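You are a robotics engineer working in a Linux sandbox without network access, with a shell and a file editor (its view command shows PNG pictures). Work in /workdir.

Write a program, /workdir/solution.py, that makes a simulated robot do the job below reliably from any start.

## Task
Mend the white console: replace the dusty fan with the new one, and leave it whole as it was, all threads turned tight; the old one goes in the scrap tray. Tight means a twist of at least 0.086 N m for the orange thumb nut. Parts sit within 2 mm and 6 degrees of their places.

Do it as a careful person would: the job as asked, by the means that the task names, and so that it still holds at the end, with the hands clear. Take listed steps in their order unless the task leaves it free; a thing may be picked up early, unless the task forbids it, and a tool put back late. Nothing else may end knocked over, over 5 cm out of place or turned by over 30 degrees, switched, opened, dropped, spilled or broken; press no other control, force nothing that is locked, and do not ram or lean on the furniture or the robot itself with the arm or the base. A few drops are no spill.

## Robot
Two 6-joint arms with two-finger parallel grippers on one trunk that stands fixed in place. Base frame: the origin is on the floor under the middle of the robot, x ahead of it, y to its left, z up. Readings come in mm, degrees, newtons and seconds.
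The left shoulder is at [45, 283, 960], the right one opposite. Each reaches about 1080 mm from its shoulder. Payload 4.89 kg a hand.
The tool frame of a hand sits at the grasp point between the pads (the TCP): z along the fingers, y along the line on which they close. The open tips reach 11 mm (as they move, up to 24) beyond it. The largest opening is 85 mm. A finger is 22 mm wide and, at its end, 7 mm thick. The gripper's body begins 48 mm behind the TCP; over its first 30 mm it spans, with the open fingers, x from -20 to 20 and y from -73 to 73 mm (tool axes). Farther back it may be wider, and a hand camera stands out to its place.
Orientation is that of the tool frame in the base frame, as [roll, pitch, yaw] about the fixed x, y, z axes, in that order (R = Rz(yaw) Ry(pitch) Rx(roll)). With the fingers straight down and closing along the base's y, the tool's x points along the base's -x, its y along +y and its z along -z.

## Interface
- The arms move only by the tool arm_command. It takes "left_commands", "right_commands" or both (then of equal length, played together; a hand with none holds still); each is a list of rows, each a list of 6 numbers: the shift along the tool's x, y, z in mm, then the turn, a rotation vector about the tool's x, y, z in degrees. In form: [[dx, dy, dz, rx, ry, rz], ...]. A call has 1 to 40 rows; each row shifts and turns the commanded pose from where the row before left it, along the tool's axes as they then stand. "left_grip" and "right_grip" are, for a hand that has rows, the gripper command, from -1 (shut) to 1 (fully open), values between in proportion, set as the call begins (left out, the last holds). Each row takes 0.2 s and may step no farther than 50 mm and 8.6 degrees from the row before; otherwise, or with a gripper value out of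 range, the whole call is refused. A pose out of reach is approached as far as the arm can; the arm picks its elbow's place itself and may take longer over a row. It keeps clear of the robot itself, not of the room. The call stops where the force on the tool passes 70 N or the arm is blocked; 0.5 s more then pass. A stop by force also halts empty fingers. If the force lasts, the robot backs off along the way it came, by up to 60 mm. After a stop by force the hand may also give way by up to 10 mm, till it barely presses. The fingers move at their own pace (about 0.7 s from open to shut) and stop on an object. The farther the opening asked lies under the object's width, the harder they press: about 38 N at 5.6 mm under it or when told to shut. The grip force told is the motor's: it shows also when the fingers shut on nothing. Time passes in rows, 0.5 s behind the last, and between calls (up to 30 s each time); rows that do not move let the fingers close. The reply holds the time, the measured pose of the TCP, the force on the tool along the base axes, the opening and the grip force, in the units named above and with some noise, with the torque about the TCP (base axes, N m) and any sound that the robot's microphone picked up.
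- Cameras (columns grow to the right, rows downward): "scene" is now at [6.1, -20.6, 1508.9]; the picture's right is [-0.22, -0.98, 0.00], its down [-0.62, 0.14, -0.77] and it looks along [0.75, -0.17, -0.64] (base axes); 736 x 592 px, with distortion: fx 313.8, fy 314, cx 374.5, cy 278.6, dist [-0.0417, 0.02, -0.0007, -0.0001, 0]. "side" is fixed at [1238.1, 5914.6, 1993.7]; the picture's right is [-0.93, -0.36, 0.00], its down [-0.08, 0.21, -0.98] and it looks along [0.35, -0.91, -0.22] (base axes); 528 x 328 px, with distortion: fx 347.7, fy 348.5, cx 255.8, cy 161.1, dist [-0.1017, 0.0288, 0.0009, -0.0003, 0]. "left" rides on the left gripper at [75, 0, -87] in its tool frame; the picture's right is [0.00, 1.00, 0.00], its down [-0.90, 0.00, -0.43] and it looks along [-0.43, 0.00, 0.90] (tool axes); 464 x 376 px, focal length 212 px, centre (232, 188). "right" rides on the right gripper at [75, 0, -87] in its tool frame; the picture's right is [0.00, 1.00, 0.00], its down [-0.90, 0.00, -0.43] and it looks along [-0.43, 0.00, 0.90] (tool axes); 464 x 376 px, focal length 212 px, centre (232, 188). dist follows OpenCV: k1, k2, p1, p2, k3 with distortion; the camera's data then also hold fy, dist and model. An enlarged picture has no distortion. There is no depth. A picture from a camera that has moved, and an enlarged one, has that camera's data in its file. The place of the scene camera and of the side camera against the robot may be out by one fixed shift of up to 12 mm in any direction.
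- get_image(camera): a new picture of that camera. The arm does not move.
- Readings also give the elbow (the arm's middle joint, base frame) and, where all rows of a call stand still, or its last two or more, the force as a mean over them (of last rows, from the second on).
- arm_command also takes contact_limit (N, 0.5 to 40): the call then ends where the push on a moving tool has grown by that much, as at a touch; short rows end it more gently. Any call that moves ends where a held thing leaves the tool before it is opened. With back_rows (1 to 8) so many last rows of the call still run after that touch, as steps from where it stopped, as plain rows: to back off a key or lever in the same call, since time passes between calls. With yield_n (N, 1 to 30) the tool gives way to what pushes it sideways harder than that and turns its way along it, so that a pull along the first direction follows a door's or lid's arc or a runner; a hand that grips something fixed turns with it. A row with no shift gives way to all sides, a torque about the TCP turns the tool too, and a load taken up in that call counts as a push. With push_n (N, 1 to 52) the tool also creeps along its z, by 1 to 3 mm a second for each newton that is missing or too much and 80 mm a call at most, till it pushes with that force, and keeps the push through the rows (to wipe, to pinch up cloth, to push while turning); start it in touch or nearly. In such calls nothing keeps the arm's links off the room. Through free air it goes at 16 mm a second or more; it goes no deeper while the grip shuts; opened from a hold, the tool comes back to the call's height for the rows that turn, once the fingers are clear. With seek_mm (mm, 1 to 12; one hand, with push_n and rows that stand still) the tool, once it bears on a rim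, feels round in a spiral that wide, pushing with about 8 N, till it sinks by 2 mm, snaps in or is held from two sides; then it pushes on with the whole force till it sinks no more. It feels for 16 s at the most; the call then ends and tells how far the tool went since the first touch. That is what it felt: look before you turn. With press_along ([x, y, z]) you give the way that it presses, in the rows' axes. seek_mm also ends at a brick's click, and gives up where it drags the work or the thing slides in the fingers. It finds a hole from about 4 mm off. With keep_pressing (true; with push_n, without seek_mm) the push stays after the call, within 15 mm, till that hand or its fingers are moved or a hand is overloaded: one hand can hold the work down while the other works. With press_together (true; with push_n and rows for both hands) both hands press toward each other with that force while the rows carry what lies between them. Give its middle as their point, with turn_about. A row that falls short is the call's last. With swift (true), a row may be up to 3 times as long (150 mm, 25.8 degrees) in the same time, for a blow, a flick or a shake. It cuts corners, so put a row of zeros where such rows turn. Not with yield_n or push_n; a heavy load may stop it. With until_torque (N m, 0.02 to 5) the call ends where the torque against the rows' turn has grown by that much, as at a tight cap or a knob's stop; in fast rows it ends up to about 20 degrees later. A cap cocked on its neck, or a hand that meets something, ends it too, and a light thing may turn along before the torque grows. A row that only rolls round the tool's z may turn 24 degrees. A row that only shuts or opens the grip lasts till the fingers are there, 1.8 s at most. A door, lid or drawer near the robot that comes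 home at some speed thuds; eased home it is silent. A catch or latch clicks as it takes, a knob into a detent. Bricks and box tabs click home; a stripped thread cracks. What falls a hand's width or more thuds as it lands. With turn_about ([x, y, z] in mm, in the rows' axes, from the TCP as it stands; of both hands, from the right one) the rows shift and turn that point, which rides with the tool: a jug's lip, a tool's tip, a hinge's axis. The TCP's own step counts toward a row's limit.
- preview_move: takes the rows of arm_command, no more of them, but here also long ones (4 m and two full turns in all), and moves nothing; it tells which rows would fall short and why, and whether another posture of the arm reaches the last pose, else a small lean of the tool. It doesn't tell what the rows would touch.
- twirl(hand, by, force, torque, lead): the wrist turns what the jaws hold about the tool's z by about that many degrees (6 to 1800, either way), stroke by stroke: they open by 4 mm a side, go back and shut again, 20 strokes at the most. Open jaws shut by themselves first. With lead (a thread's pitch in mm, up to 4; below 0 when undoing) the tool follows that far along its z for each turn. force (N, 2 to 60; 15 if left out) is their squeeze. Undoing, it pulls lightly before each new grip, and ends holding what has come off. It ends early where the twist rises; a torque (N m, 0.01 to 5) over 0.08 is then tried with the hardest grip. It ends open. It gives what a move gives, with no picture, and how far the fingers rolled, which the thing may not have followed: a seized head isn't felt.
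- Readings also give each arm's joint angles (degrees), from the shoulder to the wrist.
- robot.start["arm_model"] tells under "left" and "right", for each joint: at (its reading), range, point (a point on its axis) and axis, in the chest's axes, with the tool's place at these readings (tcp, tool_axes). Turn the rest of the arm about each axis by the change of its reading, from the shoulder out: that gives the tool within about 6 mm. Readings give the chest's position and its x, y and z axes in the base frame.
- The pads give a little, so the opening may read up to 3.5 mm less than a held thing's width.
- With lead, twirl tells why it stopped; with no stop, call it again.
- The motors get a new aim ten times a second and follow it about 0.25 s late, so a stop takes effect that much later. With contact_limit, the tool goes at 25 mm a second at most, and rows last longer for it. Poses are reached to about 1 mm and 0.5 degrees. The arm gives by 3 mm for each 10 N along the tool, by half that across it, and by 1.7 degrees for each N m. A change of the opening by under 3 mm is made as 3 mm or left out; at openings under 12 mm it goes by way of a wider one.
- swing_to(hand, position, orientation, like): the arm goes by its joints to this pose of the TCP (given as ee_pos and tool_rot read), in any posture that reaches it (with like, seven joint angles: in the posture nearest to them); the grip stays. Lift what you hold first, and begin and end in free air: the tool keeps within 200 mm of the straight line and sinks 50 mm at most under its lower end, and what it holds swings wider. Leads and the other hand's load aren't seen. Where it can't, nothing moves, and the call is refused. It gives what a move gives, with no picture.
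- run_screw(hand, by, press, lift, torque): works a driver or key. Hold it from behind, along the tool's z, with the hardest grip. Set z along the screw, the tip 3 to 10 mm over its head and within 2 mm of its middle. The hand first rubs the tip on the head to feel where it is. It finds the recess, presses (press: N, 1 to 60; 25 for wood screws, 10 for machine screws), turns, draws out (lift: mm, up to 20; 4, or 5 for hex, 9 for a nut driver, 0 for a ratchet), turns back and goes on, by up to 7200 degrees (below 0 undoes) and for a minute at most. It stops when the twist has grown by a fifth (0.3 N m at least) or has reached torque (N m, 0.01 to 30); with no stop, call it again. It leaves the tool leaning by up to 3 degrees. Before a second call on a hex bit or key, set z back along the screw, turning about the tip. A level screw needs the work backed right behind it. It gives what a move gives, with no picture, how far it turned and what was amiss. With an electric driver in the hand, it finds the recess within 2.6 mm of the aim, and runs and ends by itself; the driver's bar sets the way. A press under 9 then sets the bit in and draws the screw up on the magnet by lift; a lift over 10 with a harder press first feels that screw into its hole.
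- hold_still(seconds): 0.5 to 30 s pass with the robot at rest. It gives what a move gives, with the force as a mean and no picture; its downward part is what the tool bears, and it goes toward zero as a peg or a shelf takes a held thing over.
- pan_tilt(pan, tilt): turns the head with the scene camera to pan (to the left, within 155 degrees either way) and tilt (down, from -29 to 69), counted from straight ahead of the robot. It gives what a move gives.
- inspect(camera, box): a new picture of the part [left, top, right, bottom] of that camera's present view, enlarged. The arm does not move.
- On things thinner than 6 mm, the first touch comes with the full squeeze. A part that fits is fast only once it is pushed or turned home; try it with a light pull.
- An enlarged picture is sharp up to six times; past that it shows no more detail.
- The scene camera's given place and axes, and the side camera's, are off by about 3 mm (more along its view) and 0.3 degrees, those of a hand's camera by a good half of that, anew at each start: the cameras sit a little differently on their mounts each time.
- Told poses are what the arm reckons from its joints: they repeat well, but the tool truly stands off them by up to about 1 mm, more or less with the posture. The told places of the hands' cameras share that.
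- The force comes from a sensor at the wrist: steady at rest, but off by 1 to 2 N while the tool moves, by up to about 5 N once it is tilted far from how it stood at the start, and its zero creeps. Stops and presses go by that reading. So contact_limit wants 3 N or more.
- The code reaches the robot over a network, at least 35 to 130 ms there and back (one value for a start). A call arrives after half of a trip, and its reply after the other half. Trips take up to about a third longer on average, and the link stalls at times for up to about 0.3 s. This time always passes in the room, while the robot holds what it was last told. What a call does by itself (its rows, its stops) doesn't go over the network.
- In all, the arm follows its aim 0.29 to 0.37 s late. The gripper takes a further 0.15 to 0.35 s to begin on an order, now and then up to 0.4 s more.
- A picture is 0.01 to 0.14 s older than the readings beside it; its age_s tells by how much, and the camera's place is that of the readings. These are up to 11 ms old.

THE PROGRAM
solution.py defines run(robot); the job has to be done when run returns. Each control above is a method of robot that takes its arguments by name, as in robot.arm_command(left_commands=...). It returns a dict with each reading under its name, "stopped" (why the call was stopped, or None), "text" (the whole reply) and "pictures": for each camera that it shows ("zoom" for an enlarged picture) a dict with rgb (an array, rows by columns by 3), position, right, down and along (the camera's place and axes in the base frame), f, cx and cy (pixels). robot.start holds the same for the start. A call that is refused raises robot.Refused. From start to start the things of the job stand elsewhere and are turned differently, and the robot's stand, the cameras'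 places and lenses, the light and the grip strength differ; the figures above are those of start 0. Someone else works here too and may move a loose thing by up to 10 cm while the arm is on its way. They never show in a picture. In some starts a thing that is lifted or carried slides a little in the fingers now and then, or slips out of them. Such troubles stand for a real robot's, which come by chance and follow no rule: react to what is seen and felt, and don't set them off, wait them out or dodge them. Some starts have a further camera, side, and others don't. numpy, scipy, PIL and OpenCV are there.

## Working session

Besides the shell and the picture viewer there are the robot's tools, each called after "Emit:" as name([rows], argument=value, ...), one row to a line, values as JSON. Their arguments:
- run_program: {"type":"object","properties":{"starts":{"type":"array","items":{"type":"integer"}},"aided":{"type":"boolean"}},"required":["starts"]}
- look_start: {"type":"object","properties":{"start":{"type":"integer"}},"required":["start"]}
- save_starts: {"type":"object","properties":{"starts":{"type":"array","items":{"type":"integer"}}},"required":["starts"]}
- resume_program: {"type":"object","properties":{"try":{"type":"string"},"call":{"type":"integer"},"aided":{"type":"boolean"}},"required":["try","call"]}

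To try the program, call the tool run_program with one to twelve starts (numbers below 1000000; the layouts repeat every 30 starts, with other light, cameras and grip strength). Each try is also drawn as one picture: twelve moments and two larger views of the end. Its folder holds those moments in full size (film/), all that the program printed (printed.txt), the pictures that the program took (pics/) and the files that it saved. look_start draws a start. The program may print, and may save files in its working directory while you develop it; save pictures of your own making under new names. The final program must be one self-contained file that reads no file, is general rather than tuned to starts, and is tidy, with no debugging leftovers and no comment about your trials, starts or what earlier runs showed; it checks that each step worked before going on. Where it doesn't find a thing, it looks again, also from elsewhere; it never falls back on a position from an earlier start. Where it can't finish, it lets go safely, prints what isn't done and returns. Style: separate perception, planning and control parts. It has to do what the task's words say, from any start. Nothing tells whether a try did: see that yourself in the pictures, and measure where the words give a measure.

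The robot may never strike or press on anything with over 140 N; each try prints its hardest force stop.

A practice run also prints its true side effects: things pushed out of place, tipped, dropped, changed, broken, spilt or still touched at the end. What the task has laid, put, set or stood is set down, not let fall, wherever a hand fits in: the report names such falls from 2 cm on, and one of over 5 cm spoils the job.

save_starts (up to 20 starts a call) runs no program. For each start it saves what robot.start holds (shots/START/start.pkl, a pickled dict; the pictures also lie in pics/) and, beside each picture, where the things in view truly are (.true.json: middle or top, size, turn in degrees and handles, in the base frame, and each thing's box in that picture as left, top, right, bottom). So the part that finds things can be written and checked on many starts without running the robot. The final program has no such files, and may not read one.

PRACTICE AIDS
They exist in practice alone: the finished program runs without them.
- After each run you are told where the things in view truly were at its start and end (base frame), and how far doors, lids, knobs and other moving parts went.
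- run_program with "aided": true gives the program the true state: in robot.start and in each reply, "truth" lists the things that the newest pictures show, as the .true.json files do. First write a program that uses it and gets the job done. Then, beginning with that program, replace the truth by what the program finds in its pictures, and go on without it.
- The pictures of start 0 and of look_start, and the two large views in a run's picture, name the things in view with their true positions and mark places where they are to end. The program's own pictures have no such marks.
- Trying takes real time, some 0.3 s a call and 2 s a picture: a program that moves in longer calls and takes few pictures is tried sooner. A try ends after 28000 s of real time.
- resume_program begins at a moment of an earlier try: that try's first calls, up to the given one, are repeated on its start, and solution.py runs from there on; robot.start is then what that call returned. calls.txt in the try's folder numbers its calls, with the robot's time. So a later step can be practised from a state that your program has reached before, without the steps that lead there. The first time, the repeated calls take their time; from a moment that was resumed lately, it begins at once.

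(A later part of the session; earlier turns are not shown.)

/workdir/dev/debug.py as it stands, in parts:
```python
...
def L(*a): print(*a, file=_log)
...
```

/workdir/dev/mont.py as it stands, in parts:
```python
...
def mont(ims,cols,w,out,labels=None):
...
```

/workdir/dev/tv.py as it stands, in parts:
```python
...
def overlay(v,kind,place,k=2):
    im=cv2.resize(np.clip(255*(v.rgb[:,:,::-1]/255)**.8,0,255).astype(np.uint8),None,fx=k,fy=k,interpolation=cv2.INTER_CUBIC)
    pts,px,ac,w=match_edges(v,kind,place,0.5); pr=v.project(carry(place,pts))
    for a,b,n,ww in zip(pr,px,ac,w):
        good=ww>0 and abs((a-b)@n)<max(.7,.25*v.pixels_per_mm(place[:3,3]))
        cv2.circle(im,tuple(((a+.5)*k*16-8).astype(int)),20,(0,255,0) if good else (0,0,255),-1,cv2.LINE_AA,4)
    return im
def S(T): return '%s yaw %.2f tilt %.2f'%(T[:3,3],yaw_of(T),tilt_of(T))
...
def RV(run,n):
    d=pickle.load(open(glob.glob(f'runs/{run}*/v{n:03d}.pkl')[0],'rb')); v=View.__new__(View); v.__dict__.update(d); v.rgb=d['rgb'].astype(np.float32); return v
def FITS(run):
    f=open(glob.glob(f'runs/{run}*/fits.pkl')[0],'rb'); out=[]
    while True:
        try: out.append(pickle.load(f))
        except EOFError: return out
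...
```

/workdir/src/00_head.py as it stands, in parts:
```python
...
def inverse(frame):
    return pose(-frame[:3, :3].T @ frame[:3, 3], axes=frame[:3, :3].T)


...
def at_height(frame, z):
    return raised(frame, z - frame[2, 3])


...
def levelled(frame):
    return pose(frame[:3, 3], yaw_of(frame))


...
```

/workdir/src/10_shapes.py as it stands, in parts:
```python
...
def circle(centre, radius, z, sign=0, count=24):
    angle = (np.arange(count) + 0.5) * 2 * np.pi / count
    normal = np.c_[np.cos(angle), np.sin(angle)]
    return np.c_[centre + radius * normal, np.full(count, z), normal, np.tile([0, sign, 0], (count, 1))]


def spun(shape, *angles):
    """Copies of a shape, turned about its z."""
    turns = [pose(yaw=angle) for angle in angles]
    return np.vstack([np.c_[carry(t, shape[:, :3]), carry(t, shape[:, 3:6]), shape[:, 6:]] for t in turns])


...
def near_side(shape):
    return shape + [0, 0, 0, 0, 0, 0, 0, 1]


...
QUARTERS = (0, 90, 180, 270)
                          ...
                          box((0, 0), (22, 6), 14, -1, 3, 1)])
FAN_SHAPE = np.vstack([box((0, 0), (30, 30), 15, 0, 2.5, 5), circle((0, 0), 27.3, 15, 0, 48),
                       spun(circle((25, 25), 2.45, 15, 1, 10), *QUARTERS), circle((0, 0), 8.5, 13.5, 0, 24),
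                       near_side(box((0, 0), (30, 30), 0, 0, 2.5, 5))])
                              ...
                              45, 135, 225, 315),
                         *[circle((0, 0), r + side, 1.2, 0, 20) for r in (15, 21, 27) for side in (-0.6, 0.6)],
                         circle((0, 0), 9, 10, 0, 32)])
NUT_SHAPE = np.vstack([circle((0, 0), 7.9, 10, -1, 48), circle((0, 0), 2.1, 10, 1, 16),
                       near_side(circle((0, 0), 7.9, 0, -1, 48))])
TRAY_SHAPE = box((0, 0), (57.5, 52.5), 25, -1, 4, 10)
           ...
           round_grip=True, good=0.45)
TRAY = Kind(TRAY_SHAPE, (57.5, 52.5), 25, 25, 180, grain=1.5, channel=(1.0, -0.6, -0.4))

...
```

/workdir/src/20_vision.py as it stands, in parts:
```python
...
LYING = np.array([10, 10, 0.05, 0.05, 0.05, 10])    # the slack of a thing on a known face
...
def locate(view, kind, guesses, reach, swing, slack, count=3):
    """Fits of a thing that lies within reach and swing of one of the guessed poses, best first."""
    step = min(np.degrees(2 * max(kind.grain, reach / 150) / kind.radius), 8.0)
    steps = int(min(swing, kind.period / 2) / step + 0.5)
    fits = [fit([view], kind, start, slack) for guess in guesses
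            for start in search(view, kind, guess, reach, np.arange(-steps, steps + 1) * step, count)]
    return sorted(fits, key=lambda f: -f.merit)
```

View /workdir/dev/t.png

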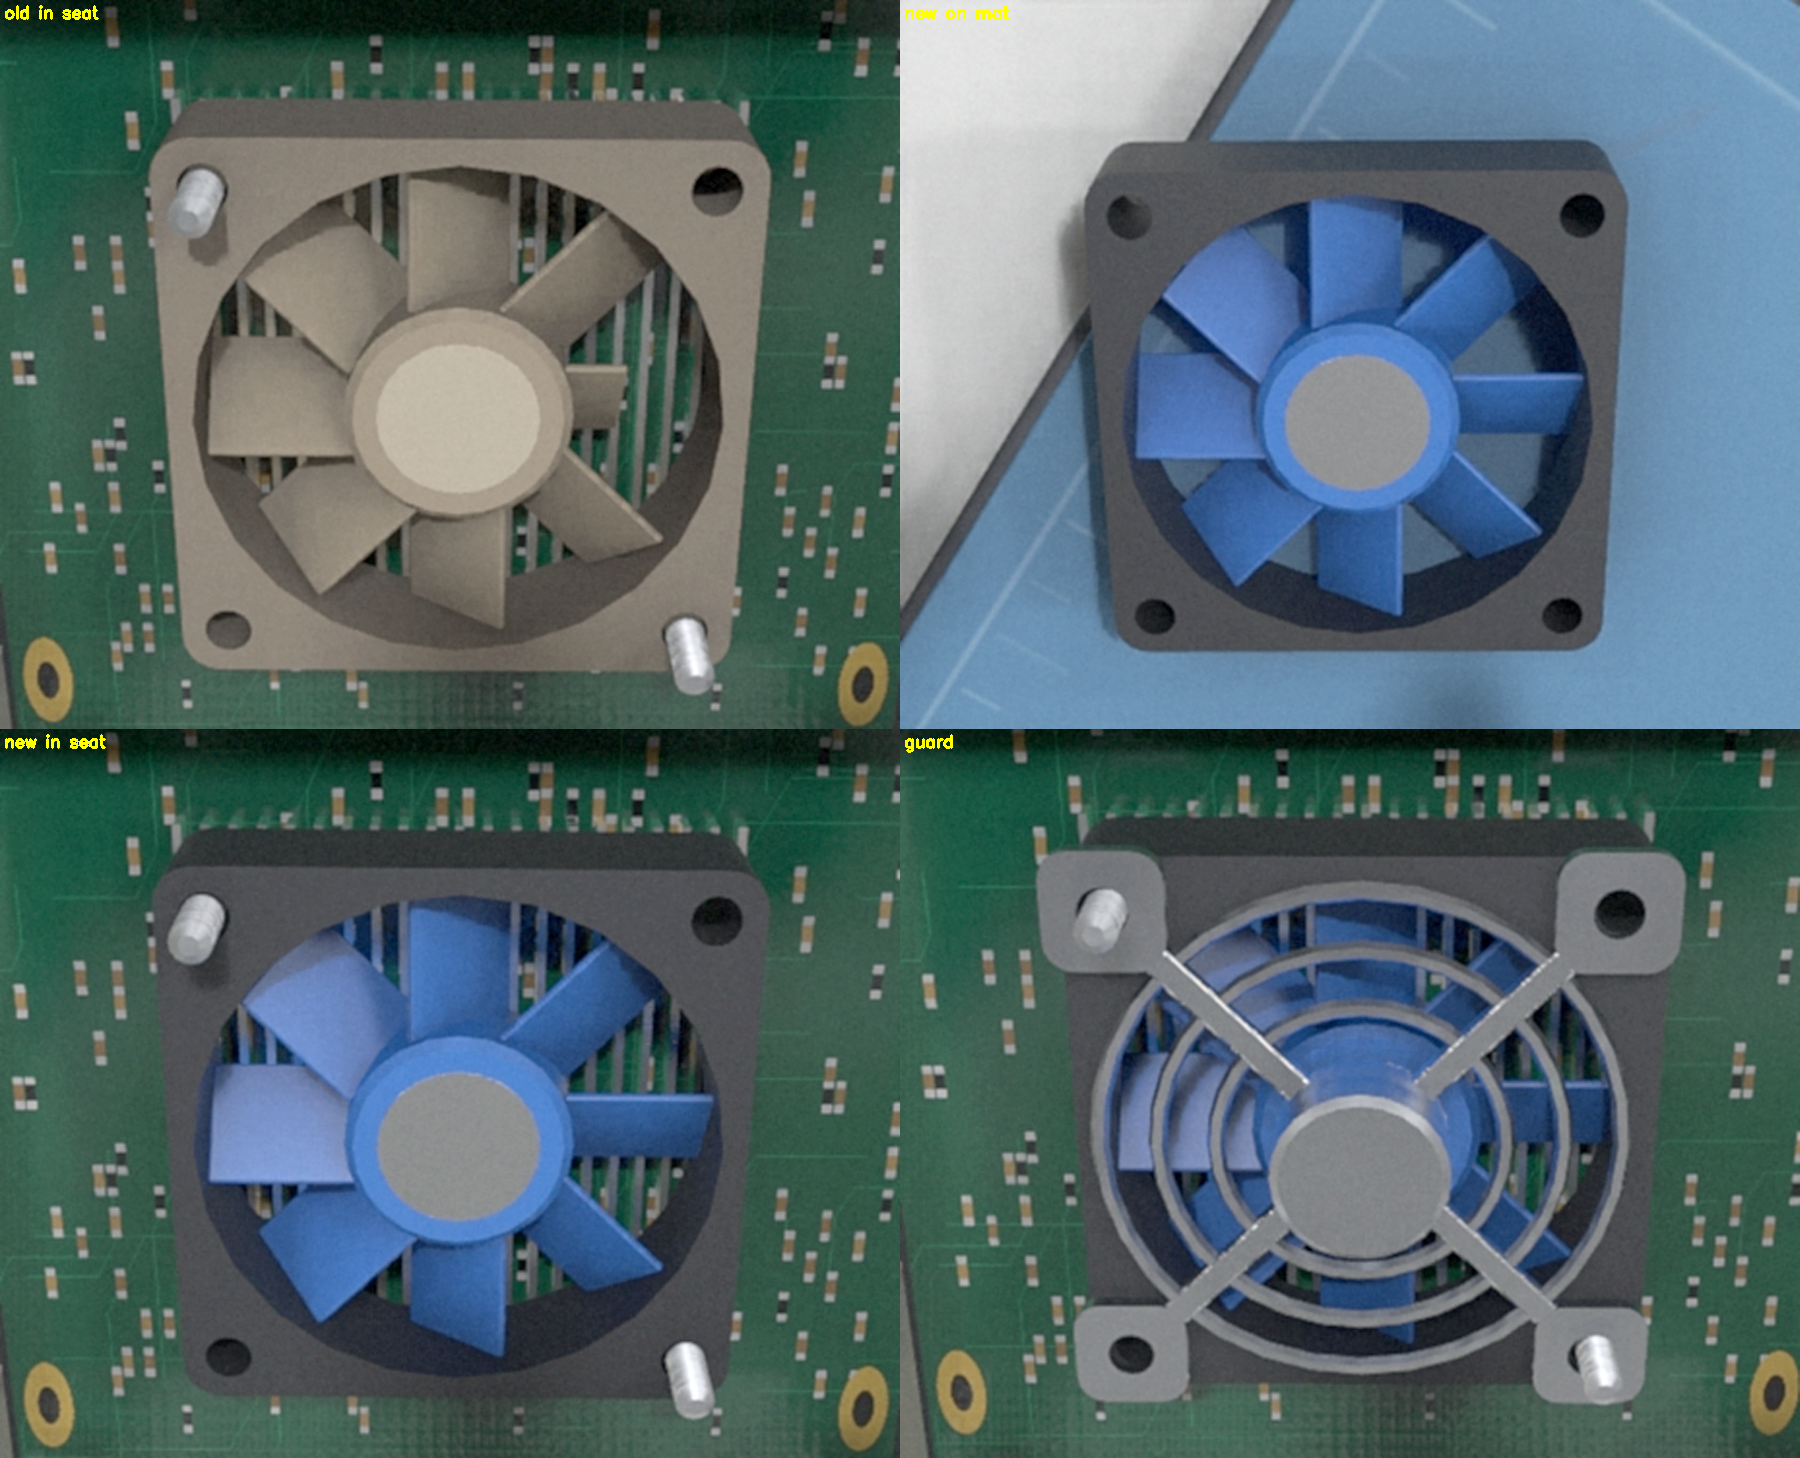

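```bash
cd /workdir && python3 - <<'E'
import re
def sub(f,a,b):
    s=open(f).read(); assert s.count(a)==1,(f,a,s.count(a)); open(f,'w').write(s.replace(a,b))
f='src/10_shapes.py'
sub(f,"circle((0, 0), 27.3, 15, 0, 48)","circle((0, 0), 27.25, 15, 0, 48)")
sub(f,"spun(circle((25, 25), 2.45, 15, 1, 10), *QUARTERS), circle((0, 0), 8.5, 13.5, 0, 24)","spun(circle((25, 25), 2.5, 15, 1, 10), *QUARTERS), circle((0, 0), 8.5, 14, 0, 24)")
sub(f,"*[circle((0, 0), r + side, 1.2, 0, 20) for r in (15, 21, 27) for side in (-0.6, 0.6)]","*[circle((0, 0), r + side, 1.85, 0, 20) for r in (15, 21, 27) for side in (-0.6, 0.4)]")
sub(f,"circle((0, 0), 9, 10, 0, 32)])","circle((0, 0), 9, 9.5, 0, 32)])")
sub(f,"""circle((0, 0), 7.9, 10, -1, 48), circle((0, 0), 2.1, 10, 1, 16),
                       near_side(circle((0, 0), 7.9, 0, -1, 48))])""","""circle((0, 0), 8.0, 10, -1, 48), circle((0, 0), 2.2, 10, 1, 16),
                       near_side(circle((0, 0), 7.9, 1.8, -1, 48))])""")
sub(f,"channel=(1.0, -0.6, -0.4))","channel=(1.0, -0.6, -0.4), good=0.55)")
E
cat > /tmp/a.py <<'E'
exec(open('dev/tv.py').read())
for run in ('013','017'):
  for n,name,gs,a,k,res,scr in FITS(run):
    if name in('CLOSED_CONSOLE','CONSOLE') or a[0]>20: continue
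    v=RV(run,n); v.screens=scr; kind=globals()[name]; C=inverse(v.console)
    f=locate(v,kind,gs,*a,**k)[0]
    g=locate(v,kind,gs[:1],*a[:2],LYING)[0]
    print(run,n,name,'load' if v.load else '    ',a[2][2:5],'old %.2f'%res[0][1],'new %.2f'%f.merit,S(C@f.place),'| lying %.2f'%g.merit,(C@g.place)[:3,3])
E
python3 /tmp/a.py
```

```text
013 7 HATCH      [5. 5. 5.] old 1.00 new 1.00 [-0.01  0.12 -5.82] yaw 0.00 tilt 0.20 | lying 1.00 [ 0.04  0.12 -5.94]
013 8 FILTER      [5. 5. 5.] old 0.96 new 0.96 [ -0.28  -0.09 -17.34] yaw -0.00 tilt 0.38 | lying 0.95 [ -0.1   -0.07 -17.9 ]
013 10 NUT      [0.05 0.05 0.05] old 0.65 new 0.92 [-25.08 -24.95 -25.  ] yaw -0.23 tilt 0.00 | lying 0.92 [-25.08 -24.95 -25.  ]
013 12 NUT      [0.05 0.05 0.05] old 0.71 new 0.95 [ 25.05  25.08 -25.  ] yaw 1.70 tilt 0.00 | lying 0.95 [ 25.05  25.08 -25.  ]
013 14 GUARD      [5. 5. 5.] old 0.74 new 0.83 [  0.21  -0.03 -26.93] yaw -0.41 tilt 0.12 | lying 0.83 [  0.24  -0.03 -26.99]
013 16 FAN      [5. 5. 5.] old 0.91 new 0.92 [  0.1   -0.05 -41.64] yaw -0.10 tilt 0.03 | lying 0.92 [  0.22  -0.05 -41.95]
013 17 TRAY load [5. 5. 5.] old 0.61 new 0.61 [-216.88   95.46  -67.7 ] yaw 0.16 tilt 1.81 | lying 0.28 [-217.28   97.96  -65.54]
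013 17 TRAY load [ 8. 15. 15.] old 0.61 new 0.61 [-216.89   95.47  -67.71] yaw 0.16 tilt 1.86 | lying 0.28 [-217.28   97.96  -65.54]
013 19 TRAY load [5. 5. 5.] old 0.61 new 0.61 [-216.74   95.55  -68.09] yaw 0.10 tilt 2.14 | lying 0.40 [-217.46   95.88  -66.23]
013 19 TRAY load [ 8. 15. 15.] old 0.61 new 0.61 [-216.73   95.55  -68.09] yaw 0.09 tilt 2.12 | lying 0.40 [-217.46   95.88  -66.23]
013 20 TRAY load [5. 5. 5.] old 0.63 new 0.63 [-216.83   95.71  -67.78] yaw 0.12 tilt 2.33 | lying 0.40 [-217.58   94.67  -66.33]
013 20 TRAY load [ 8. 15. 15.] old 0.63 new 0.63 [-216.84   95.72  -67.78] yaw 0.13 tilt 2.39 | lying 0.40 [-217.58   94.67  -66.33]
013 22 TRAY load [5. 5. 5.] old 0.62 new 0.62 [-216.76   95.74  -68.41] yaw 0.06 tilt 2.09 | lying 0.42 [-204.75   94.28  -64.81]
013 22 TRAY load [ 8. 15. 15.] old 0.62 new 0.62 [-216.77   95.75  -68.41] yaw 0.06 tilt 2.13 | lying 0.42 [-204.75   94.28  -64.81]
013 23 TRAY load [5. 5. 5.] old 0.62 new 0.62 [-216.66   95.87  -67.97] yaw 0.12 tilt 2.28 | lying 0.42 [-217.13   94.51  -64.78]
013 23 TRAY load [ 8. 15. 15.] old 0.62 new 0.62 [-216.67   95.88  -67.97] yaw 0.13 tilt 2.32 | lying 0.42 [-217.13   94.51  -64.78]
013 27 TRAY load [5. 5. 5.] old 0.59 new 0.59 [-216.6    93.61  -64.77] yaw -0.41 tilt 8.17 | lying 0.28 [-218.61   96.39  -64.37]
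013 27 TRAY load [ 8. 15. 15.] old 0.61 new 0.61 [-216.99   95.78  -67.84] yaw 0.16 tilt 2.30 | lying 0.57 [-204.06   96.26  -63.81]
013 28 TRAY load [5. 5. 5.] old 0.54 new 0.54 [-216.17   93.6   -64.93] yaw -0.43 tilt 8.58 | lying 0.44 [-216.14   94.45  -64.27]
013 28 TRAY load [ 8. 15. 15.] old 0.63 new 0.63 [-216.58   95.61  -67.73] yaw 0.10 tilt 1.85 | lying 0.62 [-203.66   94.4   -63.77]
017 6 HATCH      [5. 5. 5.] old 0.99 new 0.99 [ 0.83 -0.51 -6.55] yaw -0.04 tilt 0.11 | lying 0.99 [ 0.68 -0.51 -6.18]
017 7 HATCH      [5. 5. 5.] old 0.21 new 0.21 [-180.48  -60.9    48.31] yaw -0.15 tilt 4.47 | lying 0.13 [-181.51  -60.63   50.25]
017 7 HATCH      [ 8. 15. 15.] old 0.20 new 0.19 [-181.6   -54.06   50.08] yaw -0.27 tilt 3.13 | lying 0.12 [-178.15  -44.32   50.24]
017 9 HATCH      [5. 5. 5.] old 0.99 new 0.99 [-91.88 -26.26  -0.61] yaw 0.72 tilt 0.12 | lying 0.94 [-91.99 -26.26  -0.33]
017 10 FILTER      [5. 5. 5.] old 0.92 new 0.92 [ -0.21   0.02 -18.41] yaw 0.01 tilt 0.06 | lying 0.92 [ -0.27   0.02 -18.2 ]
017 12 NUT      [0.05 0.05 0.05] old 0.74 new 0.93 [-24.89 -25.15 -25.  ] yaw 0.93 tilt 0.00 | lying 0.93 [-24.89 -25.15 -25.  ]
017 14 NUT      [0.05 0.05 0.05] old 0.62 new 0.95 [ 24.39  25.51 -25.  ] yaw 1.82 tilt 0.01 | lying 0.95 [ 24.39  25.51 -25.  ]
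017 16 GUARD      [5. 5. 5.] old 0.77 new 0.86 [ -0.22   0.53 -26.48] yaw -0.00 tilt 0.32 | lying 0.87 [ -0.     0.54 -26.94]
017 18 FAN      [5. 5. 5.] old 0.95 new 0.97 [ -0.27   0.05 -41.32] yaw 0.00 tilt 0.12 | lying 0.97 [ -0.     0.05 -41.91]
017 19 TRAY load [5. 5. 5.] old 0.69 new 0.69 [-216.96   94.69  -65.85] yaw 0.05 tilt 0.45 | lying 0.69 [-216.81   94.79  -65.99]
017 19 TRAY load [ 8. 15. 15.] old 0.96 new 0.96 [-216.6    95.45  -68.74] yaw 0.00 tilt 0.19 | lying 0.69 [-216.81   94.79  -65.99]
017 20 FAN      [5. 5. 5.] old 0.97 new 0.98 [-283.58  -86.52  -67.83] yaw 33.26 tilt 0.12 | lying 0.76 [-283.77  -86.46  -68.1 ]
017 22 FAN load [3.  0.3 2. ] old 0.76 new 0.81 [ 0.38  0.31 29.09] yaw 0.18 tilt 0.19 | lying 0.80 [ 0.67  0.31 28.63]
017 24 FAN      [5. 5. 5.] old 0.91 new 0.91 [  0.44   0.14 -41.73] yaw -0.23 tilt 0.07 | lying 0.90 [  0.51   0.14 -41.9 ]
017 25 GUARD      [5. 5. 5.] old 0.82 new 0.88 [-177.12  -74.92  -68.03] yaw -0.11 tilt 0.07 | lying 0.89 [-177.22  -74.92  -67.76]
017 26 GUARD      [5. 5. 5.] old 0.31 new 0.32 [-29.19 -11.66  50.32] yaw -1.22 tilt 1.19 | lying 0.29 [-28.91 -11.97  49.64]
017 26 GUARD      [ 8. 15. 15.] old 0.35 new 0.35 [-33.15  -2.85 -68.32] yaw -2.19 tilt 13.26 | lying 0.26 [-27.65  -2.45  49.62]
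017 28 GUARD      [5. 5. 5.] old 0.70 new 0.78 [-101.06  -47.6     0.45] yaw 3.51 tilt 0.03 | lying 0.50 [-101.75  -47.65    1.68]
017 30 GUARD load [0.5 0.3 0.5] old 0.60 new 0.80 [-0.43 -0.14 22.38] yaw 0.25 tilt 0.70 | lying 0.79 [-0.43 -0.16 22.47]
017 32 GUARD      [5. 5. 5.] old 0.78 new 0.87 [  0.53  -0.42 -27.23] yaw -0.21 tilt 0.13 | lying 0.87 [  0.44  -0.42 -27.02]
017 33 NUT      [5. 5. 5.] old 0.90 new 0.92 [-313.     -2.51  -66.85] yaw -0.00 tilt 0.87 | lying 0.87 [-312.57   -2.49  -67.69]
017 33 NUT      [ 8. 15. 15.] old 0.92 new 0.93 [-313.01   -2.48  -66.83] yaw 0.24 tilt 0.89 | lying 0.87 [-312.57   -2.49  -67.69]
017 35 NUT load [0.5 0.3 0.5] old 0.41 new 0.39 [25.95 25.98 24.5 ] yaw 0.05 tilt 0.08 | lying 0.74 [25.94 25.44 24.58]
017 35 NUT load [5. 5. 5.] old 0.80 new 0.79 [27.1  25.34 23.07] yaw -1.54 tilt 1.00 | lying 0.74 [25.94 25.44 24.58]
017 37 NUT load [0.5 0.3 0.5] old 0.21 new 0.40 [24.29 25.49 24.24] yaw -0.00 tilt 0.08 | lying 0.75 [24.29 24.91 24.28]
017 37 NUT load [5. 5. 5.] old 0.80 new 0.76 [25.66 24.82 22.45] yaw 0.08 tilt 0.75 | lying 0.73 [24.29 24.91 24.28]
017 39 NUT load [0.5 0.3 0.5] old 0.50 new 0.60 [25.94 25.38 24.23] yaw -2.83 tilt 0.15 | lying 0.77 [25.67 25.11 24.59]
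017 39 NUT load [5. 5. 5.] old 0.78 new 0.78 [27.09 25.03 22.73] yaw -0.15 tilt 1.01 | lying 0.77 [25.67 25.11 24.59]
017 41 NUT load [0.5 0.3 0.5] old 0.44 new 0.60 [24.83 25.01 24.44] yaw 5.56 tilt 0.11 | lying 0.73 [24.74 24.67 24.58]
017 41 NUT load [5. 5. 5.] old 0.80 new 0.77 [26.02 24.65 22.89] yaw 0.07 tilt 0.60 | lying 0.73 [24.74 24.67 24.58]
017 43 NUT load [0.5 0.3 0.5] old 0.45 new 0.37 [25.81 25.63 25.46] yaw 0.04 tilt 0.08 | lying 0.74 [25.86 25.04 25.47]
017 43 NUT load [5. 5. 5.] old 0.84 new 0.82 [26.97 24.97 24.01] yaw -1.85 tilt 0.78 | lying 0.74 [25.86 25.04 25.47]
```

```bash
cd /workdir && cat > /tmp/a.py <<'E'
exec(open('dev/tv.py').read())
ims=[];L=[]
for run,ns in (('013',(17,19,28)),('017',(19,4)),('013',(4,))):
  for n,name,gs,a,k,res,scr in FITS(run):
    if name!='TRAY' or n not in ns or (run,n) in L: continue
    v=RV(run,n); v.screens=scr; C=inverse(v.console)
    g=locate(v,TRAY,[at_height(levelled(res[0][0]),v.console[2,3]-68)],10,8,LYING)[0]
    print(run,n,'lying %.2f'%g.merit,S(C@g.place)); ims.append(overlay(v,TRAY,g.place)); L.append((run,n))
mont(ims,3,620,'dev/t.png',[str(l) for l in L])
E
python3 /tmp/a.py
```

```text
013 17 lying 0.60 [-217.17   95.13  -67.42] yaw 0.12 tilt 0.16
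013 19 lying 0.27 [-217.1    95.19  -67.41] yaw 0.07 tilt 0.16
013 28 lying 0.45 [-217.07   95.28  -67.41] yaw 0.02 tilt 0.16
017 4 lying 0.94 [-215.62   94.62  -68.  ] yaw 0.04 tilt 0.06
017 19 lying 0.96 [-216.62   95.46  -68.1 ] yaw -0.01 tilt 0.09
013 4 lying 0.96 [-214.6    94.81  -67.64] yaw -0.01 tilt 0.10
```

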